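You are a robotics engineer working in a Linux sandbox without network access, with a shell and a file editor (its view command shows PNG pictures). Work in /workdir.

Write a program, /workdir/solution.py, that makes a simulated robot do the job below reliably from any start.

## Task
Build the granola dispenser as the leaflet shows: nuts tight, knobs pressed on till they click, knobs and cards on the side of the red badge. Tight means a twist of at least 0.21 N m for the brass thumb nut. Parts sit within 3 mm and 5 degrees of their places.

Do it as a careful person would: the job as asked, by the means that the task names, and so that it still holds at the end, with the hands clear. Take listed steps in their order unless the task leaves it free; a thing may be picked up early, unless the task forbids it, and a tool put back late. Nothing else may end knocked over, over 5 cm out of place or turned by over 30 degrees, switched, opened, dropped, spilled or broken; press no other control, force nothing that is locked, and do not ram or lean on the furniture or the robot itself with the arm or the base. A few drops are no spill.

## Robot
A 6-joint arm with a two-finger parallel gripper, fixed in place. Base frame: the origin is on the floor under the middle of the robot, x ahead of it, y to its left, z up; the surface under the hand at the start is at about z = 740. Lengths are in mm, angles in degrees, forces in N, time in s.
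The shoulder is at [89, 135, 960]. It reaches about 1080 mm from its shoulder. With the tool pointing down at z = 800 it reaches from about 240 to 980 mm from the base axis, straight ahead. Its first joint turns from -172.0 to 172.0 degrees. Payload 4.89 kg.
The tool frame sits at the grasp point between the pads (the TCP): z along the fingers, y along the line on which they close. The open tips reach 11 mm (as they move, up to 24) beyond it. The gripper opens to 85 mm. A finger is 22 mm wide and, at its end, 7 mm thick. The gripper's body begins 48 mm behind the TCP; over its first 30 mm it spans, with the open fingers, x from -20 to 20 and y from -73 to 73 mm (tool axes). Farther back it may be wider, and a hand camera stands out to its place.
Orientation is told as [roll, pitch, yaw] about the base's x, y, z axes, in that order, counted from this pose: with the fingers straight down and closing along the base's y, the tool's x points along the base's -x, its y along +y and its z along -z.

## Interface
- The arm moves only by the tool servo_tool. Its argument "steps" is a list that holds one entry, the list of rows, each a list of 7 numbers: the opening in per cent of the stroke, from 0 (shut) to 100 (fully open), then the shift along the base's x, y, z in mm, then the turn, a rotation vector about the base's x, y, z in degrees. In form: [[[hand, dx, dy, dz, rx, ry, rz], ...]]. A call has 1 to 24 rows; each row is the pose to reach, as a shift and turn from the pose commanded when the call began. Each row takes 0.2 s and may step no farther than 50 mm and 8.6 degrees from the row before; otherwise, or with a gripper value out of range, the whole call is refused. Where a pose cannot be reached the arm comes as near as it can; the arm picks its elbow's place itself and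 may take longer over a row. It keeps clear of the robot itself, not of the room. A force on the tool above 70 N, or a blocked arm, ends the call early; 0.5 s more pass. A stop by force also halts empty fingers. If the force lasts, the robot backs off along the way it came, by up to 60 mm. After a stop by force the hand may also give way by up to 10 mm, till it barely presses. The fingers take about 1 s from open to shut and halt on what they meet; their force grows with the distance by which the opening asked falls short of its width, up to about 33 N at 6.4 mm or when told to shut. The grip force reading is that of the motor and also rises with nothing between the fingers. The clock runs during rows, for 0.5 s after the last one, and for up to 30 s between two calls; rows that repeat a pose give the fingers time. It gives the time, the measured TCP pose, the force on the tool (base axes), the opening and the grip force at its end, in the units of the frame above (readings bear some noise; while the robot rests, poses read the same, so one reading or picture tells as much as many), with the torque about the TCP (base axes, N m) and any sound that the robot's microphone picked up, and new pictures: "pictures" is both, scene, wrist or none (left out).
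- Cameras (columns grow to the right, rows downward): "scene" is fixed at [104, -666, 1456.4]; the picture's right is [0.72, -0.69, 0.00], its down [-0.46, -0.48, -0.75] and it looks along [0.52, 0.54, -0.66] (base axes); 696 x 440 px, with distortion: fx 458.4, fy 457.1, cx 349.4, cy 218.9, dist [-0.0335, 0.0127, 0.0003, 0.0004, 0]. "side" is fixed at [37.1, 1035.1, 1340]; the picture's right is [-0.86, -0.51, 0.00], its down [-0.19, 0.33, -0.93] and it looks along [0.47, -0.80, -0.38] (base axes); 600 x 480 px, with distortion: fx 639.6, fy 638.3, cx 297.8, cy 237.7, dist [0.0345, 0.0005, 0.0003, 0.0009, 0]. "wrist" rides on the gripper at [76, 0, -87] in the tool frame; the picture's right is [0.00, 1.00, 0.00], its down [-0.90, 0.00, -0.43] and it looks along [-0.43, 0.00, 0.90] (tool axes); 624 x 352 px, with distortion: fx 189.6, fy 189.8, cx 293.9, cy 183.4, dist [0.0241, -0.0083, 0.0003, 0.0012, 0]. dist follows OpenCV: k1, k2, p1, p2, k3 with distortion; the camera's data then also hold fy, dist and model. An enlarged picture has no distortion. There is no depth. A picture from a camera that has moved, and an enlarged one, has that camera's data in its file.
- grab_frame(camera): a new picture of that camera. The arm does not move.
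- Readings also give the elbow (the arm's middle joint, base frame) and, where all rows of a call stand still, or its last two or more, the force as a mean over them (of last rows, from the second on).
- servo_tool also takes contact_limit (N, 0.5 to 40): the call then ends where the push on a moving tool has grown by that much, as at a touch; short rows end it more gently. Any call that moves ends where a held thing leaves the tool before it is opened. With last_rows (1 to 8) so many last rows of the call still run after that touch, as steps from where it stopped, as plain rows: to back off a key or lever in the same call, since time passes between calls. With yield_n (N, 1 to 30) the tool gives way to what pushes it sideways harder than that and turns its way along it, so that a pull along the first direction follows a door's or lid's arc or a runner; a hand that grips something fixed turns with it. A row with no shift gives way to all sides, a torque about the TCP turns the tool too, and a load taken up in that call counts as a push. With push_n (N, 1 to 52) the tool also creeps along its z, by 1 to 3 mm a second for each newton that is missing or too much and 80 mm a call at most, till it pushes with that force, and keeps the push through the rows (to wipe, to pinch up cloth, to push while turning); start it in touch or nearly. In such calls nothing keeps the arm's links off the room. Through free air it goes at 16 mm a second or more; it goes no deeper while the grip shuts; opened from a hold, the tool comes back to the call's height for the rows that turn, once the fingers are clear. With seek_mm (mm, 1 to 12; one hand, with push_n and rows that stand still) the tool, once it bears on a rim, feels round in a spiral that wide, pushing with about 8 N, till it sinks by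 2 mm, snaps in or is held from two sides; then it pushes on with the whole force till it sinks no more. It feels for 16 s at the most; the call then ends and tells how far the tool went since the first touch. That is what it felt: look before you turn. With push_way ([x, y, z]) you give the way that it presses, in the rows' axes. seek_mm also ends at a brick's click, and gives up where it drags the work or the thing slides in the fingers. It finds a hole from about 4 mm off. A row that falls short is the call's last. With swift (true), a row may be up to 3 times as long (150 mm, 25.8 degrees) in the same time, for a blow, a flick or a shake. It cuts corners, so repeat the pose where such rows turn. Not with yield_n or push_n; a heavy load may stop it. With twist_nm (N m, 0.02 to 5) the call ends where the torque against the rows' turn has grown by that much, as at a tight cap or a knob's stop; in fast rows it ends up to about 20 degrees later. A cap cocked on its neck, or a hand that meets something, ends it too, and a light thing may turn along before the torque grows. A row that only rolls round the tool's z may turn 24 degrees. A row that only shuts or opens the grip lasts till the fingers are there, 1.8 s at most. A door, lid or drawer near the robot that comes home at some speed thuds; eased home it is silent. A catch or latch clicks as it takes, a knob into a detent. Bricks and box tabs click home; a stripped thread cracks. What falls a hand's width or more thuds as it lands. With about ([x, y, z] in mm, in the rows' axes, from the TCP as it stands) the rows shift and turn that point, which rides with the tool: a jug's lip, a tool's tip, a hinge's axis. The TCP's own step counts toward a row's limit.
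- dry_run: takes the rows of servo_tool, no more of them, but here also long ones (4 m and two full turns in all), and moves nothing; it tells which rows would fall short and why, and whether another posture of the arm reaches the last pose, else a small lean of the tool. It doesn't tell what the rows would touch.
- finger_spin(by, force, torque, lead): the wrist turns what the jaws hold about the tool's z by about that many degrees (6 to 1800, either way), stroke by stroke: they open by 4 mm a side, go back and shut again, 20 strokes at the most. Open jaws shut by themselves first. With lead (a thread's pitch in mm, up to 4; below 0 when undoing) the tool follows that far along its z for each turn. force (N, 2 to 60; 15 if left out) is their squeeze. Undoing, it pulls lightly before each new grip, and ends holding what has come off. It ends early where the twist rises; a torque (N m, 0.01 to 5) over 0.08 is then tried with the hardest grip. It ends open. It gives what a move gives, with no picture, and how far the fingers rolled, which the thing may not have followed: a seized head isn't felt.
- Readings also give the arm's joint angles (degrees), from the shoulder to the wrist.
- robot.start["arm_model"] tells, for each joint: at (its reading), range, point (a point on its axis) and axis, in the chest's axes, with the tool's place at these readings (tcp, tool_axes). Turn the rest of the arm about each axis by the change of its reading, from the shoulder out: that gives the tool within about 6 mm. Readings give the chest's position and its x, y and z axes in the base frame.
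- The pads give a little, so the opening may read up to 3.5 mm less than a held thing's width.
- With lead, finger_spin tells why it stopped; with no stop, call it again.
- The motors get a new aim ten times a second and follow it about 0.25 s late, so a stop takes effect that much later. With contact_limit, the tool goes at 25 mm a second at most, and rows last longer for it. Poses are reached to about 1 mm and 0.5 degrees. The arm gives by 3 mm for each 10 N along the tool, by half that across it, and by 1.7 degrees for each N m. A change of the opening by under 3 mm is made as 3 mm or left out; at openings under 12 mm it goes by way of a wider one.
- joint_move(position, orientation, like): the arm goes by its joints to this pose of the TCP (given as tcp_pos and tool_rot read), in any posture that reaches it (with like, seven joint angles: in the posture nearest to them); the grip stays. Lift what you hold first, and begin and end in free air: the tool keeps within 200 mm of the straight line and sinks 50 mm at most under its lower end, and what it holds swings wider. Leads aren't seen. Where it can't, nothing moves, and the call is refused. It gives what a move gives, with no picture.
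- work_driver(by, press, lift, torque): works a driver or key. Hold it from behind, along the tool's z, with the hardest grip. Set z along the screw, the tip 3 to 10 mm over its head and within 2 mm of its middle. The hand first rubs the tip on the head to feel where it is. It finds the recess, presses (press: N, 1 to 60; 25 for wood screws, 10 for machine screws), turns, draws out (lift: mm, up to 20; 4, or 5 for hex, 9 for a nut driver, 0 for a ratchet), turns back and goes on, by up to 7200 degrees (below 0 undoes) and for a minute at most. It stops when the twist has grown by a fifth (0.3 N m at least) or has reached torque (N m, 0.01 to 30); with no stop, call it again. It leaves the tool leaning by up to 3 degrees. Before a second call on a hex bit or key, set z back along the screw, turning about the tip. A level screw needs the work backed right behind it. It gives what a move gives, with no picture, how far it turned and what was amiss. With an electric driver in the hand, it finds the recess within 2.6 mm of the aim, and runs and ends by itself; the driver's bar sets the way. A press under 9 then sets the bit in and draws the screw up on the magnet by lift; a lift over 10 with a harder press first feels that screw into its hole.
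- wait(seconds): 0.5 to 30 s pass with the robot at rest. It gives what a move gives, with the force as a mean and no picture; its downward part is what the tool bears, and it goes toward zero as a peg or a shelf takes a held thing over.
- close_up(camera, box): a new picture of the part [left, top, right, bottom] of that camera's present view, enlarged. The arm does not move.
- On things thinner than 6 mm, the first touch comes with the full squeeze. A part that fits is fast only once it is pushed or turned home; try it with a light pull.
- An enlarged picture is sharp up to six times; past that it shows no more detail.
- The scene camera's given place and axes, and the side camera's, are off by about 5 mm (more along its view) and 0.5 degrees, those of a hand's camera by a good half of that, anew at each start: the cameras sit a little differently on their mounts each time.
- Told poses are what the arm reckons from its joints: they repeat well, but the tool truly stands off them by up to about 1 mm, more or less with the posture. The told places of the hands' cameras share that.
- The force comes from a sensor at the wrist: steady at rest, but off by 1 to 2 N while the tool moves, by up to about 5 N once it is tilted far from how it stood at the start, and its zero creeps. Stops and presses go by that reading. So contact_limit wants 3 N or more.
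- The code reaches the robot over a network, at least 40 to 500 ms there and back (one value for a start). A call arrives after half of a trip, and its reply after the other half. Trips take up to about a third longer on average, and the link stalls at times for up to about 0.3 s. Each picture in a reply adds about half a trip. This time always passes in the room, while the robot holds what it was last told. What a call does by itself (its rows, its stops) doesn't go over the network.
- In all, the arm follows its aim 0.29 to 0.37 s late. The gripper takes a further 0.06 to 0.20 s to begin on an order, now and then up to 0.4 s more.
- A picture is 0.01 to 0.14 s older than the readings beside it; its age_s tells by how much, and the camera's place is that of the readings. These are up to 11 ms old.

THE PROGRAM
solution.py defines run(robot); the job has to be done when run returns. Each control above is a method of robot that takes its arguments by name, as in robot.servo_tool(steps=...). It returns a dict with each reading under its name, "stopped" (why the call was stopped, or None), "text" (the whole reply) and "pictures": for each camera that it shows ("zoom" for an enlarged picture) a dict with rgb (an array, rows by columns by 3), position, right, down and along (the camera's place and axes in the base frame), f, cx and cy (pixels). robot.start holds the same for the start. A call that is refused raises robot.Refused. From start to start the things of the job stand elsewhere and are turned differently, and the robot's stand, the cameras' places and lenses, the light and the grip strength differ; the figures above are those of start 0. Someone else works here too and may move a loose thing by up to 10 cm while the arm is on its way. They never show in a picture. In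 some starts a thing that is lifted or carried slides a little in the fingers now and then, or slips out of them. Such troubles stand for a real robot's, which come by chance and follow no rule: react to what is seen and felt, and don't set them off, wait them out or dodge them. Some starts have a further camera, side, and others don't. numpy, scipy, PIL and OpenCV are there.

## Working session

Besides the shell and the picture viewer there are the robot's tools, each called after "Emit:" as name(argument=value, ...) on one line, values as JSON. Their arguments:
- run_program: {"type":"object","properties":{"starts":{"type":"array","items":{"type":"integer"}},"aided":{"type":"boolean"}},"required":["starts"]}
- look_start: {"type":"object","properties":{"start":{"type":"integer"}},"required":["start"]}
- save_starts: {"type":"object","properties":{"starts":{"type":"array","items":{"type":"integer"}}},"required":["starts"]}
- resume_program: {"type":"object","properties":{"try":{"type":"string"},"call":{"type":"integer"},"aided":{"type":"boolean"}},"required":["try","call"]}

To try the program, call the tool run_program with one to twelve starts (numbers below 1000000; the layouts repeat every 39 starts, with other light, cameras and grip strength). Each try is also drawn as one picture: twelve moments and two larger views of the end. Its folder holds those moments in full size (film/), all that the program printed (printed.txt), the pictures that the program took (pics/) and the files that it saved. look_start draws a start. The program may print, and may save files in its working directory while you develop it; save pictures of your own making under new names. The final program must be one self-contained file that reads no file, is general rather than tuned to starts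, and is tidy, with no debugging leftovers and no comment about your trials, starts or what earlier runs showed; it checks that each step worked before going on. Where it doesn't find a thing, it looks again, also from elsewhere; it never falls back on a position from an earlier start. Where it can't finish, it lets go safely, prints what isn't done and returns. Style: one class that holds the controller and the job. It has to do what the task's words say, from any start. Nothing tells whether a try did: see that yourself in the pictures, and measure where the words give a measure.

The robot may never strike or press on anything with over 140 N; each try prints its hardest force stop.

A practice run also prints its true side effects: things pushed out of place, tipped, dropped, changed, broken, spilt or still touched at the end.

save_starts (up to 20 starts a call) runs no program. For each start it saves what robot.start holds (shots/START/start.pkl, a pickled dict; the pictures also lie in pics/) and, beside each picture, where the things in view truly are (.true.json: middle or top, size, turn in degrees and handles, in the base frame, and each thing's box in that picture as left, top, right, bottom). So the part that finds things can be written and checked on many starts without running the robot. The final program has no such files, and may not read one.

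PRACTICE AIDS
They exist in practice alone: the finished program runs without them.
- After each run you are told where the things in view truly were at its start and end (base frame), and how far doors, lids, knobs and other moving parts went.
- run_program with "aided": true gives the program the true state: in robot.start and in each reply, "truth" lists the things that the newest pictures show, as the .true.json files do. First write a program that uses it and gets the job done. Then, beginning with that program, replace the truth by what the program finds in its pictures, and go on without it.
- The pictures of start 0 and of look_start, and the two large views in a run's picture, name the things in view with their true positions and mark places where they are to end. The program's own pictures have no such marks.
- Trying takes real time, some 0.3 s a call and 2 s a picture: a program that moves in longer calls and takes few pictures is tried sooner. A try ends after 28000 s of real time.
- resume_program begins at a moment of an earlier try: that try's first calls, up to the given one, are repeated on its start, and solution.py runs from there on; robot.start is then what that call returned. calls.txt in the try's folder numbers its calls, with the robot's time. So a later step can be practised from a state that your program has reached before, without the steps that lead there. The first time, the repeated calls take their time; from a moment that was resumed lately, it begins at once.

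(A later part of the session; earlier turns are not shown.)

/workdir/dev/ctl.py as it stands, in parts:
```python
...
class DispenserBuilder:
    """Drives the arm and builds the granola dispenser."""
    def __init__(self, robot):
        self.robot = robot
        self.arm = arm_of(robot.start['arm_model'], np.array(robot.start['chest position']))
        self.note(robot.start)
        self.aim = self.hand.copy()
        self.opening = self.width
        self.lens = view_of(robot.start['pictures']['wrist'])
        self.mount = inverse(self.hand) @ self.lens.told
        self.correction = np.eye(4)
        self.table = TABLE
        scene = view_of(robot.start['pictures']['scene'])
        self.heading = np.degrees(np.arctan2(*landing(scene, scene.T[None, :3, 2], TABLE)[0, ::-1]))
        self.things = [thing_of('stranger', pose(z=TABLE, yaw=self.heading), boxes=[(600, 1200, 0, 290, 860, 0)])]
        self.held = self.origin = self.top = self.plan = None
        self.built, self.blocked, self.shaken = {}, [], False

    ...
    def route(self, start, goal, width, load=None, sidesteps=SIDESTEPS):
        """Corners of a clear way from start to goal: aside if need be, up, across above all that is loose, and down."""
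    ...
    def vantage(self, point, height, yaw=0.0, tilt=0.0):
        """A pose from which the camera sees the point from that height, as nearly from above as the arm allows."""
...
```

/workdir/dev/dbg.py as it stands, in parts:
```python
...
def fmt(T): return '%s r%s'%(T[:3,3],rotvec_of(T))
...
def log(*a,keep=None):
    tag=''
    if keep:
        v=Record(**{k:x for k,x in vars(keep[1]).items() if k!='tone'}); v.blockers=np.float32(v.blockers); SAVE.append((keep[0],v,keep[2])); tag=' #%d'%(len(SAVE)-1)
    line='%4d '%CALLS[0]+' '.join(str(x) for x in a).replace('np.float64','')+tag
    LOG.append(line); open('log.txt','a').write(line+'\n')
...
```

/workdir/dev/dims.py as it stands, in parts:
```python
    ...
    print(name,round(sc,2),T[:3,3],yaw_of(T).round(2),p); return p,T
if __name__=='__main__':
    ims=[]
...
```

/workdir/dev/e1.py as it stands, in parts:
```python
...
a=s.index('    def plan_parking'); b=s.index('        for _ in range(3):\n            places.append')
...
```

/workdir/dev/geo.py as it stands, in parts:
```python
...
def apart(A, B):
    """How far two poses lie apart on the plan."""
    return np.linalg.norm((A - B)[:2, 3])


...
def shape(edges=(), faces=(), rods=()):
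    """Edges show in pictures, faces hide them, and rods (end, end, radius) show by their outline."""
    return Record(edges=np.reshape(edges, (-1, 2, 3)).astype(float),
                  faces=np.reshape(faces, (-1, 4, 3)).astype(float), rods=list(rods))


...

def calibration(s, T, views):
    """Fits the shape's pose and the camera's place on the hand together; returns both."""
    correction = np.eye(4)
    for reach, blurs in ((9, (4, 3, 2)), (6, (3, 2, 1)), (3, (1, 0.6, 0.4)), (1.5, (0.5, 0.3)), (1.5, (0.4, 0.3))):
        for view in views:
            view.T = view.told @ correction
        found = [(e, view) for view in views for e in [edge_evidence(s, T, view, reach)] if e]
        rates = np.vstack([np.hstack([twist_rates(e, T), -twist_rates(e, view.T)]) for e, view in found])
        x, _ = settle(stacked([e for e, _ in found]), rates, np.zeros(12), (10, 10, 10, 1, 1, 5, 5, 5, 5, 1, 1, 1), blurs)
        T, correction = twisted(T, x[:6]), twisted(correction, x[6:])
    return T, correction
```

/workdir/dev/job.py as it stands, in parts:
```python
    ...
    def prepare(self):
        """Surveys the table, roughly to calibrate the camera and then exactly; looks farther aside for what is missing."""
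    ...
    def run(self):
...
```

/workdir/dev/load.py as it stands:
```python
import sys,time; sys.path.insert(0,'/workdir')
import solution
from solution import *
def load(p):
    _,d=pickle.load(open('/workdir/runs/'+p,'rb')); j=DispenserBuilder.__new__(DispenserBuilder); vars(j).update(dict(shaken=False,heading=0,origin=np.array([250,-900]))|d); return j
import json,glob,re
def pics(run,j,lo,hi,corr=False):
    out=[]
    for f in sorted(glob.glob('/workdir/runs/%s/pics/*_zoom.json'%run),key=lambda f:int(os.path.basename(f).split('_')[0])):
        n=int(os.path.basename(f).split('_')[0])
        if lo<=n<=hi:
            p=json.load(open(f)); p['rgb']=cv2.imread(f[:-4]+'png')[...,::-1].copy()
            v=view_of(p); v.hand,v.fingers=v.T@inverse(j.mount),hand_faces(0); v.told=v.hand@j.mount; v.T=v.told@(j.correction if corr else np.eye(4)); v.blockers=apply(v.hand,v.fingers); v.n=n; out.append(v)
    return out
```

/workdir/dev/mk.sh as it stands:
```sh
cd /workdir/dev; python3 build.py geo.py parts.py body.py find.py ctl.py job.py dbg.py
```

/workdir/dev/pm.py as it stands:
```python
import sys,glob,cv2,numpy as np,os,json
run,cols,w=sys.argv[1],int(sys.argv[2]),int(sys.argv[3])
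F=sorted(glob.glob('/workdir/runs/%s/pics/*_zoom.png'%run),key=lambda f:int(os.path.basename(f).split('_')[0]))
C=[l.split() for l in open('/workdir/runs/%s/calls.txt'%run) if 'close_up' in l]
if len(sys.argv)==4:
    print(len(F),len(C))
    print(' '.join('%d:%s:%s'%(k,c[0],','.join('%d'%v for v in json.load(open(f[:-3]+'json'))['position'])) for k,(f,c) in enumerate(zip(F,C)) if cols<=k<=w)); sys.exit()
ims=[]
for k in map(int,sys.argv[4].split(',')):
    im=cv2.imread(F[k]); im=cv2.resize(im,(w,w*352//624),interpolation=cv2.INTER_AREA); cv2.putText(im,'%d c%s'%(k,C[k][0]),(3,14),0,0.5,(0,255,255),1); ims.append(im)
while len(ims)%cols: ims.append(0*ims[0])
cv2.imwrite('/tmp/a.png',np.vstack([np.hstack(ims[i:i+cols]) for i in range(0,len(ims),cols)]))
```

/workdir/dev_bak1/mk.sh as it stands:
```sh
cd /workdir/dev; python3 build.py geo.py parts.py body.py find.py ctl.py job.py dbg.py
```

Emit:
run_program(starts=[274,275,276,277,278,279,280,281,282,283,284,285])

```text
start 274: the program ran to its end; ended at 1593 s after 657 calls; force stops 0; side effects: none; picture: runs/064_start274/film.png
truly, at the start (base frame, mm): crumb catcher middle [567.0, -67.0, 748.0], turned 91.0 degrees; wooden bridge middle [657.0, -114.0, 745.0], turned -93.0 degrees; dispenser chute middle [711.0, 108.0, 758.0], turned -88.0 degrees; wheel housing middle [742.0, 303.0, 770.0], turned -180.0 degrees; hopper seal middle [632.0, 302.0, 747.0], turned -82.0 degrees; clear hopper middle [826.0, 140.0, 792.0], turned -88.0 degrees; hopper lid middle [856.0, 269.0, 754.0], turned -20.0 degrees; paddle wheel middle [575.0, 89.0, 759.0], turned -89.0 degrees; orange granola card middle [591.0, -481.0, 771.0], turned -89.0 degrees; dispenser chute middle [997.0, -371.0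, 758.0], turned 151.0 degrees; wheel housing middle [662.0, -389.0, 770.0], turned -98.0 degrees; hopper seal middle [721.0, -557.0, 747.0], turned -58.0 degrees; clear hopper middle [954.0, -173.0, 792.0], turned -159.0 degrees; hopper lid middle [864.0, -565.0, 754.0], turned -20.0 degrees; paddle wheel middle [646.0, -305.0, 759.0], turned -96.0 degrees; teal muesli card middle [635.0, -480.0, 771.0], turned -89.0 degrees
truly, at the end (base frame, mm): crumb catcher middle [795.0, -100.0, 759.0], turned 90.0 degrees; wooden bridge middle [795.0, -100.0, 843.0], turned -90.0 degrees; dispenser chute middle [796.0, -49.0, 844.0], turned 180.0 degrees; wheel housing middle [795.0, -49.0, 885.0], turned 90.0 degrees; hopper seal middle [795.0, -48.0, 917.0], turned -90.0 degrees; clear hopper middle [792.0, -48.0, 964.0], turned -90.0 degrees; hopper lid middle [795.0, -48.0, 1023.0], turned 0.0 degrees; paddle wheel middle [785.0, -48.0, 888.0], turned -90.0 degrees; orange granola card middle [747.0, -47.0, 1014.0], turned -90.0 degrees; dispenser chute middle [795.0, -152.0, 844.0], turned 90.0 degrees; wheel housing middle [795.0, -152.0, 885.0], turned -90.0 degrees; hopper seal middle [794.0, -152.0, 917.0], turned 0.0 degrees; clear hopper middle [790.0, -153.0, 964.0], turned -91.0 degrees; hopper lid middle [794.0, -152.0, 1023.0], turned 0.0 degrees; paddle wheel middle [784.0, -152.0, 888.0], turned -90.0 degrees; teal muesli card middle [746.0, -152.0, 1014.0], turned -90.0 degrees
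While fitting the catcher: the catcher slipped out of the fingers.
The dispenser is built.

start 275: the program ran to its end; ended at 1736 s after 711 calls; force stops 0; side effects: none; picture: runs/064_start275/film.png
truly, at the start (base frame, mm): crumb catcher middle [570.0, -143.0, 748.0], turned 88.0 degrees; wooden bridge middle [663.0, -124.0, 745.0], turned -87.0 degrees; dispenser chute middle [732.0, 137.0, 758.0], turned -109.0 degrees; wheel housing middle [686.0, 230.0, 770.0], turned -71.0 degrees; hopper seal middle [668.0, 322.0, 747.0], turned -153.0 degrees; clear hopper middle [863.0, 158.0, 792.0], turned -18.0 degrees; hopper lid middle [855.0, 314.0, 754.0], turned -42.0 degrees; paddle wheel middle [579.0, 68.0, 759.0], turned -110.0 degrees; orange granola card middle [543.0, -454.0, 771.0], turned -74.0 degrees; dispenser chute middle [959.0, -133.0, 758.0], turned -138.0 degrees; wheel housing middle [697.0, -315.0, 770.0], turned -68.0 degrees; hopper seal middle [709.0, -546.0, 747.0], turned -116.0 degrees; clear hopper middle [822.0, -315.0, 792.0], turned -90.0 degrees; hopper lid middle [1001.0, -399.0, 754.0], turned -1.0 degrees; paddle wheel middle [585.0, -306.0, 759.0], turned -84.0 degrees; teal muesli card middle [586.0, -441.0, 771.0], turned -74.0 degrees
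truly, at the end (base frame, mm): crumb catcher middle [796.0, -101.0, 759.0], turned 90.0 degrees; wooden bridge middle [795.0, -100.0, 843.0], turned -90.0 degrees; dispenser chute middle [796.0, -48.0, 844.0], turned 180.0 degrees; wheel housing middle [795.0, -49.0, 885.0], turned -90.0 degrees; hopper seal middle [794.0, -49.0, 917.0], turned 180.0 degrees; clear hopper middle [791.0, -48.0, 964.0], turned -90.0 degrees; hopper lid middle [795.0, -49.0, 1023.0], turned -90.0 degrees; paddle wheel middle [785.0, -48.0, 888.0], turned -90.0 degrees; orange granola card middle [746.0, -48.0, 1014.0], turned -90.0 degrees; dispenser chute middle [796.0, -152.0, 844.0], turned 90.0 degrees; wheel housing middle [796.0, -152.0, 885.0], turned -90.0 degrees; hopper seal middle [795.0, -152.0, 917.0], turned -90.0 degrees; clear hopper middle [791.0, -153.0, 964.0], turned -90.0 degrees; hopper lid middle [795.0, -153.0, 1023.0], turned 0.0 degrees; paddle wheel middle [785.0, -152.0, 888.0], turned -90.0 degrees; teal muesli card middle [747.0, -153.0, 1014.0], turned -90.0 degrees
While fitting the housing: the housing slipped out of the fingers.
The dispenser is built.

start 276: the program ran to its end; ended at 1625 s after 695 calls; force stops 0; side effects: none; picture: runs/064_start276/film.png
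truly, at the start (base frame, mm): crumb catcher middle [621.0, -51.0, 748.0], turned -91.0 degrees; wooden bridge middle [721.0, -38.0, 745.0], turned -95.0 degrees; dispenser chute middle [736.0, 184.0, 758.0], turned -61.0 degrees; wheel housing middle [787.0, 279.0, 770.0], turned 179.0 degrees; hopper seal middle [761.0, 368.0, 747.0], turned -128.0 degrees; clear hopper middle [863.0, 158.0, 792.0], turned -94.0 degrees; hopper lid middle [890.0, 306.0, 754.0], turned -74.0 degrees; paddle wheel middle [620.0, 153.0, 759.0], turned -69.0 degrees; orange granola card middle [610.0, -440.0, 771.0], turned -125.0 degrees; dispenser chute middle [980.0, -152.0, 758.0], turned -8.0 degrees; wheel housing middle [768.0, -492.0, 770.0], turned -87.0 degrees; hopper seal middle [817.0, -248.0, 747.0], turned -40.0 degrees; clear hopper middle [782.0, -366.0, 792.0], turned -11.0 degrees; hopper lid middle [969.0, -375.0, 754.0], turned 59.0 degrees; paddle wheel middle [634.0, -213.0, 759.0], turned -88.0 degrees; teal muesli card middle [646.0, -465.0, 771.0], turned -125.0 degrees
truly, at the end (base frame, mm): crumb catcher middle [845.0, -49.0, 759.0], turned -91.0 degrees; wooden bridge middle [845.0, -50.0, 843.0], turned -90.0 degrees; dispenser chute middle [846.0, 1.0, 844.0], turned -180.0 degrees; wheel housing middle [845.0, 1.0, 885.0], turned 91.0 degrees; hopper seal middle [845.0, 0.0, 917.0], turned -179.0 degrees; clear hopper middle [841.0, 0.0, 964.0], turned -89.0 degrees; hopper lid middle [845.0, 0.0, 1023.0], turned -89.0 degrees; paddle wheel middle [835.0, 1.0, 888.0], turned -89.0 degrees; orange granola card middle [798.0, -2.0, 1014.0], turned -89.0 degrees; dispenser chute middle [845.0, -103.0, 844.0], turned 89.0 degrees; wheel housing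 middle [846.0, -103.0, 885.0], turned -91.0 degrees; hopper seal middle [845.0, -104.0, 917.0], turned -91.0 degrees; clear hopper middle [842.0, -104.0, 964.0], turned -91.0 degrees; hopper lid middle [845.0, -104.0, 1023.0], turned 89.0 degrees; paddle wheel middle [835.0, -103.0, 888.0], turned -90.0 degrees; teal muesli card middle [798.0, -105.0, 1014.0], turned -90.0 degrees
While fitting the catcher: the catcher slipped out of the fingers.
The dispenser is built.

start 277: the program ran to its end; ended at 884 s after 309 calls; force stops 0; side effects: none; picture: runs/064_start277/film.png
truly, at the start (base frame, mm): crumb catcher middle [629.0, -185.0, 748.0], turned -91.0 degrees; wooden bridge middle [721.0, -155.0, 745.0], turned -91.0 degrees; dispenser chute middle [723.0, 23.0, 758.0], turned -103.0 degrees; wheel housing middle [614.0, 172.0, 770.0], turned 100.0 degrees; hopper seal middle [708.0, 258.0, 747.0], turned -150.0 degrees; clear hopper middle [886.0, 44.0, 792.0], turned -92.0 degrees; hopper lid middle [900.0, 203.0, 754.0], turned -103.0 degrees; paddle wheel middle [622.0, 46.0, 759.0], turned -80.0 degrees; orange granola card middle [632.0, -528.0, 771.0], turned -91.0 degrees; dispenser chute middle [640.0, -438.0, 758.0], turned -177.0 degrees; wheel housing middle [1002.0, -225.0, 770.0], turned 127.0 degrees; hopper seal middle [748.0, -695.0, 747.0], turned -85.0 degrees; clear hopper middle [866.0, -394.0, 792.0], turned -108.0 degrees; hopper lid middle [841.0, -571.0, 754.0], turned 88.0 degrees; paddle wheel middle [648.0, -344.0, 759.0], turned -103.0 degrees; teal muesli card middle [676.0, -529.0, 771.0], turned -91.0 degrees
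truly, at the end (base frame, mm): crumb catcher middle [846.0, -150.0, 759.0], turned -90.0 degrees; wooden bridge middle [846.0, -150.0, 843.0], turned -90.0 degrees; dispenser chute middle [845.0, -98.0, 844.0], turned 180.0 degrees; wheel housing middle [845.0, -98.0, 885.0], turned 90.0 degrees; hopper seal middle [708.0, 258.0, 747.0], turned -150.0 degrees; clear hopper middle [886.0, 44.0, 792.0], turned -92.0 degrees; hopper lid middle [900.0, 203.0, 754.0], turned -103.0 degrees; paddle wheel middle [622.0, 46.0, 759.0], turned -80.0 degrees; orange granola card middle [632.0, -528.0, 771.0], turned -91.0 degrees; dispenser chute middle [846.0, -202.0, 844.0], turned 180.0 degrees; wheel housing middle [1093.0, -298.0, 769.0], turned -44.0 degrees; hopper seal middle [748.0, -695.0, 747.0], turned -85.0 degrees; clear hopper middle [866.0, -394.0, 792.0], turned -108.0 degrees; hopper lid middle [841.0, -571.0, 754.0], turned 88.0 degrees; paddle wheel middle [648.0, -344.0, 759.0], turned -103.0 degrees; teal muesli card middle [676.0, -529.0, 771.0], turned -91.0 degrees
While fitting the nut: the nut slipped out of the fingers.
While fitting the housing: the housing slipped out of the fingers.
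Stopped: the housing is out of reach.
Not done: right housing, left wheel, right wheel, left knob, right knob, left seal, right seal, left hopper, right hopper, left card, right card, left lid, right lid.

start 278: the program ran to its end; ended at 1483 s after 615 calls; force stops 0; side effects: none; picture: runs/064_start278/film.png
truly, at the start (base frame, mm): crumb catcher middle [561.0, 45.0, 748.0], turned -79.0 degrees; wooden bridge middle [668.0, -17.0, 745.0], turned -92.0 degrees; dispenser chute middle [655.0, 271.0, 758.0], turned -172.0 degrees; wheel housing middle [747.0, 255.0, 770.0], turned 19.0 degrees; hopper seal middle [547.0, 286.0, 747.0], turned -87.0 degrees; clear hopper middle [861.0, 243.0, 792.0], turned 83.0 degrees; hopper lid middle [846.0, 369.0, 754.0], turned 80.0 degrees; paddle wheel middle [599.0, 190.0, 759.0], turned -90.0 degrees; orange granola card middle [582.0, -332.0, 771.0], turned -57.0 degrees; dispenser chute middle [798.0, -300.0, 758.0], turned -27.0 degrees; wheel housing middle [955.0, -43.0, 770.0], turned 39.0 degrees; hopper seal middle [713.0, -195.0, 747.0], turned 83.0 degrees; clear hopper middle [964.0, -230.0, 792.0], turned 161.0 degrees; hopper lid middle [906.0, -383.0, 754.0], turned -174.0 degrees; paddle wheel middle [567.0, -178.0, 759.0], turned -90.0 degrees; teal muesli card middle [619.0, -308.0, 771.0], turned -57.0 degrees
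truly, at the end (base frame, mm): crumb catcher middle [795.0, 0.0, 759.0], turned -90.0 degrees; wooden bridge middle [796.0, 0.0, 843.0], turned -90.0 degrees; dispenser chute middle [796.0, 52.0, 844.0], turned 90.0 degrees; wheel housing middle [796.0, 52.0, 885.0], turned -90.0 degrees; hopper seal middle [795.0, 52.0, 917.0], turned -90.0 degrees; clear hopper middle [792.0, 52.0, 964.0], turned -90.0 degrees; hopper lid middle [795.0, 52.0, 1023.0], turned 90.0 degrees; paddle wheel middle [786.0, 51.0, 888.0], turned -90.0 degrees; orange granola card middle [748.0, 51.0, 1014.0], turned -90.0 degrees; dispenser chute middle [796.0, -52.0, 844.0], turned -90.0 degrees; wheel housing middle [795.0, -52.0, 885.0], turned 90.0 degrees; hopper seal middle [795.0, -52.0, 917.0], turned 90.0 degrees; clear hopper middle [790.0, -52.0, 964.0], turned -90.0 degrees; hopper lid middle [795.0, -52.0, 1023.0], turned 180.0 degrees; paddle wheel middle [786.0, -52.0, 888.0], turned -91.0 degrees; teal muesli card middle [746.0, -52.0, 1014.0], turned -91.0 degrees
The dispenser is built.

start 279: the program ran to its end; ended at 1621 s after 649 calls; force stops 0; side effects: none; picture: runs/064_start279/film.png
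truly, at the start (base frame, mm): crumb catcher middle [562.0, -71.0, 748.0], turned -91.0 degrees; wooden bridge middle [658.0, -29.0, 745.0], turned -94.0 degrees; dispenser chute middle [916.0, -121.0, 758.0], turned -109.0 degrees; wheel housing middle [704.0, 170.0, 770.0], turned -69.0 degrees; hopper seal middle [587.0, 302.0, 747.0], turned -173.0 degrees; clear hopper middle [811.0, 188.0, 792.0], turned 86.0 degrees; hopper lid middle [836.0, 359.0, 754.0], turned 21.0 degrees; paddle wheel middle [597.0, 145.0, 759.0], turned -98.0 degrees; orange granola card middle [592.0, -426.0, 771.0], turned -54.0 degrees; dispenser chute middle [764.0, -254.0, 758.0], turned 13.0 degrees; wheel housing middle [589.0, -542.0, 770.0], turned 63.0 degrees; hopper seal middle [717.0, -514.0, 747.0], turned 69.0 degrees; clear hopper middle [886.0, -276.0, 792.0], turned -95.0 degrees; hopper lid middle [902.0, -481.0, 754.0], turned -56.0 degrees; paddle wheel middle [610.0, -232.0, 759.0], turned -102.0 degrees; teal muesli card middle [628.0, -400.0, 771.0], turned -54.0 degrees
truly, at the end (base frame, mm): crumb catcher middle [795.0, -50.0, 759.0], turned -90.0 degrees; wooden bridge middle [795.0, -50.0, 843.0], turned -90.0 degrees; dispenser chute middle [796.0, 3.0, 844.0], turned -180.0 degrees; wheel housing middle [795.0, 3.0, 885.0], turned -90.0 degrees; hopper seal middle [795.0, 3.0, 917.0], turned -180.0 degrees; clear hopper middle [791.0, 2.0, 964.0], turned -89.0 degrees; hopper lid middle [836.0, 359.0, 754.0], turned 21.0 degrees; paddle wheel middle [785.0, 3.0, 888.0], turned -89.0 degrees; orange granola card middle [726.0, -56.0, 750.0], turned -83.0 degrees; dispenser chute middle [795.0, -102.0, 844.0], turned -91.0 degrees; wheel housing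 middle [795.0, -102.0, 885.0], turned -91.0 degrees; hopper seal middle [794.0, -103.0, 917.0], turned 89.0 degrees; clear hopper middle [791.0, -103.0, 964.0], turned -91.0 degrees; hopper lid middle [902.0, -481.0, 754.0], turned -56.0 degrees; paddle wheel middle [785.0, -102.0, 888.0], turned -91.0 degrees; teal muesli card middle [626.0, -397.0, 771.0], turned -60.0 degrees
While fitting the housing: the housing slipped out of the fingers.
While fitting the card: the card slipped out of the fingers.
While fitting the card: no clear way for the arm.
While fitting the card: no clear way for the arm.
While fitting the card: no clear way for the arm.
While fitting the card: no clear way for the arm.
While fitting the card: no clear way for the arm.
While fitting the card: no clear way for the arm.
While fitting the card: no clear way for the arm.
While fitting the card: no clear way for the arm.
While fitting the card: no clear way for the arm.
While fitting the card: no clear way for the arm.
While fitting the card: no clear way for the arm.
Stopped: the card could not be fitted.
Not done: left card, right card, left lid, right lid.

start 280: the program ran to its end; ended at 2398 s after 854 calls; force stops 0; side effects: none; picture: runs/064_start280/film.png
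truly, at the start (base frame, mm): crumb catcher middle [567.0, -22.0, 748.0], turned -88.0 degrees; wooden bridge middle [665.0, -50.0, 745.0], turned -90.0 degrees; dispenser chute middle [732.0, 137.0, 758.0], turned -86.0 degrees; wheel housing middle [670.0, 254.0, 770.0], turned 92.0 degrees; hopper seal middle [644.0, 361.0, 747.0], turned -77.0 degrees; clear hopper middle [844.0, 174.0, 792.0], turned 19.0 degrees; hopper lid middle [823.0, 347.0, 754.0], turned -164.0 degrees; paddle wheel middle [568.0, 142.0, 759.0], turned -69.0 degrees; orange granola card middle [546.0, -405.0, 771.0], turned -109.0 degrees; dispenser chute middle [708.0, -236.0, 758.0], turned -105.0 degrees; wheel housing middle [1034.0, -310.0, 770.0], turned 174.0 degrees; hopper seal middle [572.0, -533.0, 747.0], turned 6.0 degrees; clear hopper middle [824.0, -279.0, 792.0], turned -91.0 degrees; hopper lid middle [770.0, -426.0, 754.0], turned -46.0 degrees; paddle wheel middle [603.0, -232.0, 759.0], turned -97.0 degrees; teal muesli card middle [588.0, -419.0, 771.0], turned -109.0 degrees
truly, at the end (base frame, mm): crumb catcher middle [796.0, -50.0, 759.0], turned -90.0 degrees; wooden bridge middle [796.0, -50.0, 843.0], turned -90.0 degrees; dispenser chute middle [796.0, 2.0, 844.0], turned 180.0 degrees; wheel housing middle [795.0, 3.0, 885.0], turned 90.0 degrees; hopper seal middle [795.0, 3.0, 917.0], turned -91.0 degrees; clear hopper middle [792.0, 2.0, 964.0], turned -91.0 degrees; hopper lid middle [795.0, 2.0, 1023.0], turned 179.0 degrees; paddle wheel middle [786.0, 3.0, 888.0], turned -90.0 degrees; orange granola card middle [747.0, 3.0, 1014.0], turned -91.0 degrees; dispenser chute middle [797.0, -102.0, 844.0], turned 180.0 degrees; wheel housing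 middle [796.0, -102.0, 885.0], turned 90.0 degrees; hopper seal middle [796.0, -102.0, 917.0], turned 0.0 degrees; clear hopper middle [792.0, -102.0, 964.0], turned -90.0 degrees; hopper lid middle [796.0, -101.0, 1023.0], turned -1.0 degrees; paddle wheel middle [785.0, -102.0, 888.0], turned -90.0 degrees; teal muesli card middle [747.0, -101.0, 1014.0], turned -91.0 degrees
While fitting the knob: the knob slipped out of the fingers.
While fitting the seal: the seal slipped out of the fingers.
The dispenser is built.

start 281: the program ran to its end; ended at 2360 s after 1010 calls; force stops 0; side effects: none; picture: runs/064_start281/film.png
truly, at the start (base frame, mm): crumb catcher middle [556.0, -145.0, 748.0], turned -87.0 degrees; wooden bridge middle [668.0, -103.0, 745.0], turned -83.0 degrees; dispenser chute middle [729.0, 84.0, 758.0], turned -98.0 degrees; wheel housing middle [672.0, 198.0, 770.0], turned 2.0 degrees; hopper seal middle [689.0, 306.0, 747.0], turned 83.0 degrees; clear hopper middle [840.0, 147.0, 792.0], turned -71.0 degrees; hopper lid middle [812.0, 276.0, 754.0], turned -98.0 degrees; paddle wheel middle [607.0, 119.0, 759.0], turned -82.0 degrees; orange granola card middle [633.0, -503.0, 771.0], turned -52.0 degrees; dispenser chute middle [942.0, -164.0, 758.0], turned 91.0 degrees; wheel housing middle [753.0, -355.0, 770.0], turned -90.0 degrees; hopper seal middle [613.0, -609.0, 747.0], turned -103.0 degrees; clear hopper middle [902.0, -341.0, 792.0], turned -28.0 degrees; hopper lid middle [913.0, -511.0, 754.0], turned -53.0 degrees; paddle wheel middle [625.0, -310.0, 759.0], turned -94.0 degrees; teal muesli card middle [668.0, -475.0, 771.0], turned -52.0 degrees
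truly, at the end (base frame, mm): crumb catcher middle [795.0, -101.0, 759.0], turned -90.0 degrees; wooden bridge middle [795.0, -100.0, 843.0], turned -90.0 degrees; dispenser chute middle [796.0, -48.0, 844.0], turned -180.0 degrees; wheel housing middle [795.0, -48.0, 885.0], turned -90.0 degrees; hopper seal middle [795.0, -48.0, 917.0], turned 90.0 degrees; clear hopper middle [791.0, -47.0, 964.0], turned -90.0 degrees; hopper lid middle [795.0, -48.0, 1023.0], turned -90.0 degrees; paddle wheel middle [786.0, -49.0, 888.0], turned -90.0 degrees; orange granola card middle [747.0, -47.0, 1014.0], turned -91.0 degrees; dispenser chute middle [796.0, -153.0, 844.0], turned 0.0 degrees; wheel housing middle [796.0, -153.0, 885.0], turned -90.0 degrees; hopper seal middle [796.0, -153.0, 917.0], turned 0.0 degrees; clear hopper middle [791.0, -152.0, 964.0], turned -90.0 degrees; hopper lid middle [795.0, -152.0, 1023.0], turned 1.0 degrees; paddle wheel middle [785.0, -154.0, 888.0], turned -90.0 degrees; teal muesli card middle [747.0, -152.0, 1014.0], turned -90.0 degrees
While fitting the bridge: the bridge slipped out of the fingers.
While fitting the bridge: the bridge slipped out of the fingers.
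While fitting the bridge: the bridge slipped out of the fingers.
While fitting the hopper: the hopper slipped out of the fingers.
While fitting the card: the card slipped out of the fingers.
While fitting the lid: the lid slipped out of the fingers.
The dispenser is built.

start 282: the program ran to its end; ended at 1769 s after 743 calls; force stops 0; side effects: none; picture: runs/064_start282/film.png
truly, at the start (base frame, mm): crumb catcher middle [598.0, -1.0, 748.0], turned -89.0 degrees; wooden bridge middle [711.0, -1.0, 745.0], turned -90.0 degrees; dispenser chute middle [743.0, 189.0, 758.0], turned 9.0 degrees; wheel housing middle [756.0, 310.0, 770.0], turned -91.0 degrees; hopper seal middle [679.0, 375.0, 747.0], turned -91.0 degrees; clear hopper middle [897.0, 241.0, 792.0], turned 35.0 degrees; hopper lid middle [880.0, 413.0, 754.0], turned 27.0 degrees; paddle wheel middle [644.0, 189.0, 759.0], turned -89.0 degrees; orange granola card middle [678.0, -297.0, 771.0], turned -95.0 degrees; dispenser chute middle [743.0, -527.0, 758.0], turned 168.0 degrees; wheel housing middle [747.0, -202.0, 770.0], turned -107.0 degrees; hopper seal middle [825.0, -317.0, 747.0], turned -91.0 degrees; clear hopper middle [875.0, -199.0, 792.0], turned -85.0 degrees; hopper lid middle [855.0, -416.0, 754.0], turned -82.0 degrees; paddle wheel middle [644.0, -212.0, 759.0], turned -75.0 degrees; teal muesli card middle [722.0, -301.0, 771.0], turned -95.0 degrees
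truly, at the end (base frame, mm): crumb catcher middle [846.0, 0.0, 759.0], turned -90.0 degrees; wooden bridge middle [845.0, 0.0, 843.0], turned -90.0 degrees; dispenser chute middle [846.0, 52.0, 844.0], turned -90.0 degrees; wheel housing middle [846.0, 52.0, 885.0], turned -90.0 degrees; hopper seal middle [846.0, 53.0, 917.0], turned -90.0 degrees; clear hopper middle [842.0, 53.0, 964.0], turned -89.0 degrees; hopper lid middle [846.0, 53.0, 1023.0], turned 1.0 degrees; paddle wheel middle [837.0, 52.0, 888.0], turned -91.0 degrees; orange granola card middle [798.0, 54.0, 1014.0], turned -89.0 degrees; dispenser chute middle [845.0, -52.0, 844.0], turned 90.0 degrees; wheel housing middle [845.0, -51.0, 885.0], turned -90.0 degrees; hopper seal middle [845.0, -51.0, 917.0], turned -90.0 degrees; clear hopper middle [840.0, -51.0, 964.0], turned -91.0 degrees; hopper lid middle [845.0, -51.0, 1023.0], turned -91.0 degrees; paddle wheel middle [836.0, -52.0, 888.0], turned -90.0 degrees; teal muesli card middle [797.0, -49.0, 1014.0], turned -91.0 degrees
While fitting the bridge: the bridge could not be picked up.
While fitting the hopper: the hopper slipped out of the fingers.
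The dispenser is built.

start 283: the program ran to its end; ended at 1909 s after 769 calls; force stops 0; side effects: none; picture: runs/064_start283/film.png
truly, at the start (base frame, mm): crumb catcher middle [557.0, -86.0, 748.0], turned -89.0 degrees; wooden bridge middle [666.0, -112.0, 745.0], turned -84.0 degrees; dispenser chute middle [647.0, 234.0, 758.0], turned -25.0 degrees; wheel housing middle [754.0, 221.0, 770.0], turned 87.0 degrees; hopper seal middle [681.0, 346.0, 747.0], turned -167.0 degrees; clear hopper middle [842.0, 107.0, 792.0], turned -19.0 degrees; hopper lid middle [862.0, 313.0, 754.0], turned -180.0 degrees; paddle wheel middle [608.0, 69.0, 759.0], turned -104.0 degrees; orange granola card middle [548.0, -454.0, 771.0], turned -75.0 degrees; dispenser chute middle [566.0, -356.0, 758.0], turned 11.0 degrees; wheel housing middle [713.0, -369.0, 770.0], turned -111.0 degrees; hopper seal middle [787.0, -477.0, 747.0], turned 81.0 degrees; clear hopper middle [828.0, -356.0, 792.0], turned -82.0 degrees; hopper lid middle [942.0, -514.0, 754.0], turned 83.0 degrees; paddle wheel middle [600.0, -284.0, 759.0], turned -90.0 degrees; teal muesli card middle [590.0, -442.0, 771.0], turned -75.0 degrees
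truly, at the end (base frame, mm): crumb catcher middle [796.0, -100.0, 759.0], turned -90.0 degrees; wooden bridge middle [795.0, -100.0, 843.0], turned -90.0 degrees; dispenser chute middle [795.0, -48.0, 844.0], turned -90.0 degrees; wheel housing middle [795.0, -47.0, 885.0], turned 90.0 degrees; hopper seal middle [795.0, -47.0, 917.0], turned 180.0 degrees; clear hopper middle [791.0, -47.0, 964.0], turned -90.0 degrees; hopper lid middle [795.0, -47.0, 1023.0], turned 180.0 degrees; paddle wheel middle [786.0, -47.0, 888.0], turned -90.0 degrees; orange granola card middle [746.0, -46.0, 1014.0], turned -91.0 degrees; dispenser chute middle [795.0, -152.0, 844.0], turned -1.0 degrees; wheel housing middle [795.0, -152.0, 885.0], turned -91.0 degrees; hopper seal middle [794.0, -152.0, 917.0], turned -1.0 degrees; clear hopper middle [790.0, -152.0, 964.0], turned -91.0 degrees; hopper lid middle [794.0, -153.0, 1023.0], turned 89.0 degrees; paddle wheel middle [784.0, -153.0, 888.0], turned -91.0 degrees; teal muesli card middle [746.0, -151.0, 1014.0], turned -91.0 degrees
While fitting the nut: the nut slipped out of the fingers.
While fitting the knob: the knob slipped out of the fingers.
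While fitting the lid: the lid slipped out of the fingers.
The dispenser is built.

start 284: the program ran to its end; ended at 141 s after 65 calls; force stops 0; side effects: none; picture: runs/064_start284/film.png
truly, at the start (base frame, mm): crumb catcher middle [904.0, -37.0, 748.0], turned 89.0 degrees; wooden bridge middle [785.0, -58.0, 745.0], turned 86.0 degrees; dispenser chute middle [692.0, -268.0, 758.0], turned 15.0 degrees; wheel housing middle [782.0, -366.0, 770.0], turned -5.0 degrees; hopper seal middle [750.0, -465.0, 747.0], turned 132.0 degrees; clear hopper middle [593.0, -268.0, 792.0], turned 179.0 degrees; hopper lid middle [627.0, -411.0, 754.0], turned 88.0 degrees; paddle wheel middle [818.0, -248.0, 759.0], turned 85.0 degrees; orange granola card middle [874.0, 340.0, 771.0], turned 75.0 degrees; dispenser chute middle [643.0, 169.0, 758.0], turned 98.0 degrees; wheel housing middle [702.0, 275.0, 770.0], turned 90.0 degrees; hopper seal middle [693.0, 397.0, 747.0], turned 93.0 degrees; clear hopper middle [520.0, 188.0, 792.0], turned -34.0 degrees; hopper lid middle [577.0, 367.0, 754.0], turned -5.0 degrees; paddle wheel middle [814.0, 185.0, 759.0], turned 87.0 degrees; teal muesli card middle [832.0, 351.0, 771.0], turned 75.0 degrees
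truly, at the end (base frame, mm): crumb catcher middle [904.0, -37.0, 748.0], turned 89.0 degrees; wooden bridge middle [785.0, -58.0, 745.0], turned 86.0 degrees; dispenser chute middle [692.0, -268.0, 758.0], turned 15.0 degrees; wheel housing middle [782.0, -366.0, 770.0], turned -5.0 degrees; hopper seal middle [750.0, -465.0, 747.0], turned 132.0 degrees; clear hopper middle [593.0, -268.0, 792.0], turned 179.0 degrees; hopper lid middle [627.0, -411.0, 754.0], turned 88.0 degrees; paddle wheel middle [818.0, -248.0, 759.0], turned 85.0 degrees; orange granola card middle [874.0, 340.0, 771.0], turned 75.0 degrees; dispenser chute middle [643.0, 169.0, 758.0], turned 98.0 degrees; wheel housing middle [702.0, 275.0, 770.0], turned 90.0 degrees; hopper seal middle [693.0, 397.0, 747.0], turned 93.0 degrees; clear hopper middle [520.0, 188.0, 792.0], turned -34.0 degrees; hopper lid middle [577.0, 367.0, 754.0], turned -5.0 degrees; paddle wheel middle [814.0, 185.0, 759.0], turned 87.0 degrees; teal muesli card middle [832.0, 351.0, 771.0], turned 75.0 degrees
Stopped: the catcher is out of reach.
Not done: catcher, bridge, left nut, right nut, left chute, right chute, left housing, right housing, left wheel, right wheel, left knob, right knob, left seal, right seal, left hopper, right hopper, left card, right card, left lid, right lid.

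start 285: the program ran to its end; ended at 1551 s after 619 calls; force stops 0; side effects: none; picture: runs/064_start285/film.png
truly, at the start (base frame, mm): crumb catcher middle [564.0, 40.0, 748.0], turned -85.0 degrees; wooden bridge middle [668.0, 62.0, 745.0], turned -95.0 degrees; dispenser chute middle [691.0, 247.0, 758.0], turned -171.0 degrees; wheel housing middle [598.0, 342.0, 770.0], turned 70.0 degrees; hopper seal middle [725.0, 390.0, 747.0], turned -73.0 degrees; clear hopper middle [857.0, 277.0, 792.0], turned 154.0 degrees; hopper lid middle [858.0, 424.0, 754.0], turned 60.0 degrees; paddle wheel middle [594.0, 249.0, 759.0], turned -77.0 degrees; orange granola card middle [572.0, -373.0, 771.0], turned -87.0 degrees; dispenser chute middle [640.0, -268.0, 758.0], turned -64.0 degrees; wheel housing middle [755.0, -157.0, 770.0], turned -72.0 degrees; hopper seal middle [733.0, -362.0, 747.0], turned 115.0 degrees; clear hopper middle [904.0, -173.0, 792.0], turned -120.0 degrees; hopper lid middle [860.0, -374.0, 754.0], turned -72.0 degrees; paddle wheel middle [592.0, -126.0, 759.0], turned -64.0 degrees; teal muesli card middle [616.0, -371.0, 771.0], turned -87.0 degrees
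truly, at the end (base frame, mm): crumb catcher middle [796.0, 50.0, 759.0], turned -90.0 degrees; wooden bridge middle [796.0, 49.0, 843.0], turned -90.0 degrees; dispenser chute middle [797.0, 102.0, 844.0], turned 90.0 degrees; wheel housing middle [796.0, 102.0, 885.0], turned 90.0 degrees; hopper seal middle [796.0, 102.0, 917.0], turned -90.0 degrees; clear hopper middle [792.0, 102.0, 964.0], turned -90.0 degrees; hopper lid middle [796.0, 103.0, 1023.0], turned 0.0 degrees; paddle wheel middle [785.0, 102.0, 888.0], turned -90.0 degrees; orange granola card middle [748.0, 102.0, 1014.0], turned -90.0 degrees; dispenser chute middle [796.0, -2.0, 844.0], turned -90.0 degrees; wheel housing middle [796.0, -2.0, 885.0], turned -91.0 degrees; hopper seal middle [795.0, -2.0, 917.0], turned 89.0 degrees; clear hopper middle [792.0, -2.0, 964.0], turned -91.0 degrees; hopper lid middle [795.0, -3.0, 1023.0], turned -2.0 degrees; paddle wheel middle [785.0, -2.0, 888.0], turned -91.0 degrees; teal muesli card middle [747.0, -1.0, 1014.0], turned -92.0 degrees
The dispenser is built.
```

```bash
cd /workdir/dev; ls /workdir/runs/064_start279/film | tail -4; tail -32 /workdir/runs/064_start279/calls.txt | tr '\n' ';'; echo; python3 pm.py 064_start279 170 220 | cut -c1-1200; python3 - <<'E'
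import cv2,glob,numpy as np
ims=[]
for s in (277,279,284):
    im=cv2.imread('/workdir/runs/064_start%d/film.png'%s); print(im.shape); h=im.shape[0]; ims.append(im[int(h*0.58):])
cv2.imwrite('/tmp/b.png',cv2.resize(np.vstack(ims),None,fx=0.8,fy=0.8,interpolation=cv2.INTER_AREA))
E
```

```text
08_990s.png
09_1290s.png
10_1430s.png
11_1621s.png
618 1563.8 s close_up;619 1566.4 s servo_tool;620 1566.5 s close_up;621 1570.8 s servo_tool;622 1571.0 s close_up;623 1573.5 s servo_tool;624 1573.6 s close_up;625 1577.9 s servo_tool;626 1578.0 s close_up;627 1580.6 s servo_tool;628 1580.7 s close_up;629 1585.0 s servo_tool;630 1585.2 s close_up;631 1587.7 s servo_tool;632 1587.8 s close_up;633 1592.1 s servo_tool;634 1592.2 s close_up;635 1594.8 s servo_tool;636 1594.9 s close_up;637 1599.2 s servo_tool;638 1599.3 s close_up;639 1601.8 s servo_tool;640 1601.9 s close_up;641 1606.3 s servo_tool;642 1606.4 s close_up;643 1608.9 s servo_tool;644 1609.0 s close_up;645 1613.4 s servo_tool;646 1613.5 s close_up;647 1616.0 s servo_tool;648 1616.2 s close_up;649 1621.1 s servo_tool;
207 207
170:572:734,65,1186 171:575:599,-102,1119 172:577:599,78,1119 173:579:631,65,1120 174:581:603,-81,1119 175:583:826,-94,1119 176:585:826,73,1119 177:587:744,77,1203 178:589:744,0,1219 179:591:729,0,1255 180:593:745,-78,1204 181:596:637,57,994 182:598:576,-43,957 183:600:591,-29,1125 184:603:690,-155,998 185:606:574,45,1058 186:608:578,-116,1058 187:610:573,45,1058 188:612:578,-116,1058 189:614:574,45,1057 190:616:578,-117,1058 191:618:574,44,1058 192:620:578,-117,1058 193:622:574,44,1058 194:624:578,-117,1058 195:626:574,45,1058 196:628:578,-117,1058 197:630:574,45,1058 198:632:578,-117,1058 199:634:573,44,1058 200:636:579,-116,1059 201:638:573,44,1058 202:640:578,-116,1058 203:642:573,45,1058 204:644:577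,-116,1059 205:646:574,45,1058 206:648:578,-117,1059
(1000, 1280, 3)
(1000, 1280, 3)
(1000, 1280, 3)
```

View /tmp/b.png

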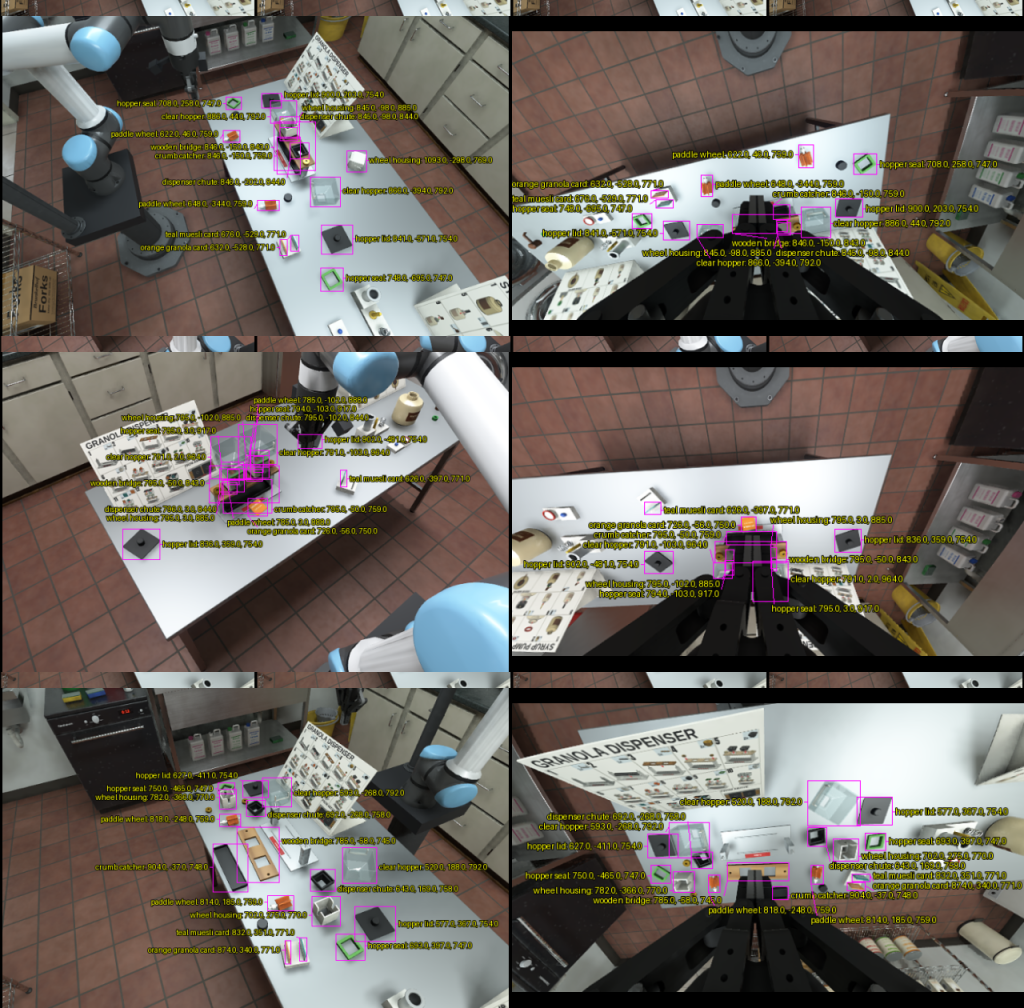

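Emit:
save_starts(starts=[277,279,284])

```text
shots/277: start.pkl, pics/000_scene.true.json, pics/000_wrist.true.json, pics/000_side.true.json
shots/279: start.pkl, pics/000_scene.true.json, pics/000_wrist.true.json, pics/000_side.true.json
shots/284: start.pkl, pics/000_scene.true.json, pics/000_wrist.true.json, pics/000_side.true.json
```

```bash
cd /workdir/dev; sh mk.sh; cat > replay.py <<'E'
"""python3 replay.py 064_start284 : rebuilds the state after prepare() from a try's pictures"""
from load import *
solution.log=lambda *a,**k:print(*[str(x).replace('np.float64','')[:150] for x in a]) if a[0]=='calibration' else 0
def replay(run):
    n=run.split('start')[1]; R=Record(start=pickle.load(open('/workdir/shots/%s/start.pkl'%n,'rb')))
    j=DispenserBuilder(R); V=pics(run,j,0,10**6); it=iter(V)
    def scan(sights,points=None):
        out=[]
        for s in sights:
            hand=j.vantage(*s)
            if hand is not None and j.route(j.aim,hand,j.width) is not None:
                v=next(it); assert apart(v.hand,hand)<8,(v.n,fmt(v.hand),fmt(hand)); j.aim=j.hand=hand; j.width=j.opening=0; out.append(v)
        return out
    j.scan=scan; j.prepare(); del j.scan
    d={k:v for k,v in vars(j).items() if k!='robot'}; d['reply']={k:v for k,v in j.reply.items() if k!='pictures'}
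    pickle.dump((0,d),open('/workdir/runs/%s/ck_catcher0.pkl'%run,'wb'))
    for t in j.things:
        if t.kind in('stand','leaflet','easel','stranger','catcher'): print(t.kind,fmt(t.T),np.round(t.boxes[0]) if t.kind=='stranger' else '')
if __name__=='__main__': replay(sys.argv[1])
E
sleep 20; timeout 500 python3 replay.py 064_start284 2>&1 | tail -20; python3 - <<'E'
from load import *
for f in sorted(glob.glob('/workdir/runs/*/ck_catcher0.pkl')):
    n=int(f.split('start')[1].split('/')[0])
    if n%39==284%39 and int(f.split('/')[3][:3])>40:
        j=load(f[14:]); print(f[14:27],j.arm.root,[(t.kind,fmt(t.T)) for t in j.things if t.kind in('stand','leaflet','easel')])
E
```

```text
calibration [785.37 -57.55 739.27] r[ 0.14 -0.12 85.51] [-0.71 -0.75 -3.27] r[-0.15 -0.15  0.27] [0.88 0.89 0.85 0.84 0.87 0.9  0.83]
stand [654.49 -49.67 739.27] r[ 0.    0.   89.56] 
catcher [903.36 -35.72 739.27] r[ 0.    0.   88.97] 
easel [ 507.4  -219.8   739.27] r[ 0.  0. 93.] 
leaflet [ 495.42 -220.43  743.27] r[45.79 48.25 83.57] 
stranger [ 213.81 -249.19  739.27] r[ 0.    0.   85.24] [142.  44.   0. 290.   0.   0.]
stranger [ 179.9  -427.3   739.27] r[ 0.  0. 90.] [10. 10.  0. 50.  0.  0.]
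stranger [227.4  226.45 739.27] r[ 0.  0. 90.] [159.  25.   0. 290.   0.   0.]
stranger [ 236.15 -462.3   739.27] r[ 0.  0. 90.] [20. 16.  0. 90.  0.  0.]
stranger [439.9  762.7  739.27] r[0. 0. 0.] [ 90. 120.   0. 290.   0.   0.]
stranger [681.15 638.95 739.27] r[ 0.  0. 90.] [104.  36.   0. 210.   0.   0.]
stranger [703.65 825.2  739.27] r[ 0.  0. 90.] [ 68.  61.   0. 290.   0.   0.]
stranger [813.65 678.95 739.27] r[ 0.  0. 90.] [66. 26.  0. 90.  0.  0.]
042_start50/c [ 60.3   0.  960. ] [('stand', '[655.08 -49.54 738.61] r[ 0.    0.   89.79]'), ('easel', '[ 505.   -215.    738.61] r[ 0.  0. 93.]'), ('leaflet', '[ 493.02 -215.63  742.61] r[45.79 48.25 83.57]')]
050_start128/ [ 60.    0.1 959.7] [('stand', '[655.92 -50.26 739.8 ] r[ 0.    0.   89.96]'), ('easel', '[ 505.  -214.9  739.8] r[ 0.  0. 92.]'), ('leaflet', '[ 493.01 -215.32  743.8 ] r[46.1  47.74 82.69]')]
051_start206/ [ 60.    0.1 960. ] [('stand', '[654.65 -50.3  739.28] r[ 0.   0.  90.5]'), ('easel', '[ 505.   -214.9   739.28] r[ 0.  0. 93.]'), ('leaflet', '[ 493.02 -215.53  743.28] r[45.79 48.25 83.57]')]
055_start245/ [ 59.9   0.  960.1] [('stand', '[654.9  -50.66 737.9 ] r[ 0.    0.   89.56]'), ('easel', '[ 507.4 -227.5  737.9] r[ 0.  0. 92.]'), ('leaflet', '[ 495.41 -227.92  741.9 ] r[46.1  47.74 82.69]')]
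064_start284/ [ 59.9   0.2 960.1] [('stand', '[654.49 -49.67 739.27] r[ 0.    0.   89.56]'), ('easel', '[ 507.4  -219.8   739.27] r[ 0.  0. 93.]'), ('leaflet', '[ 495.42 -220.43  743.27] r[45.79 48.25 83.57]')]
```

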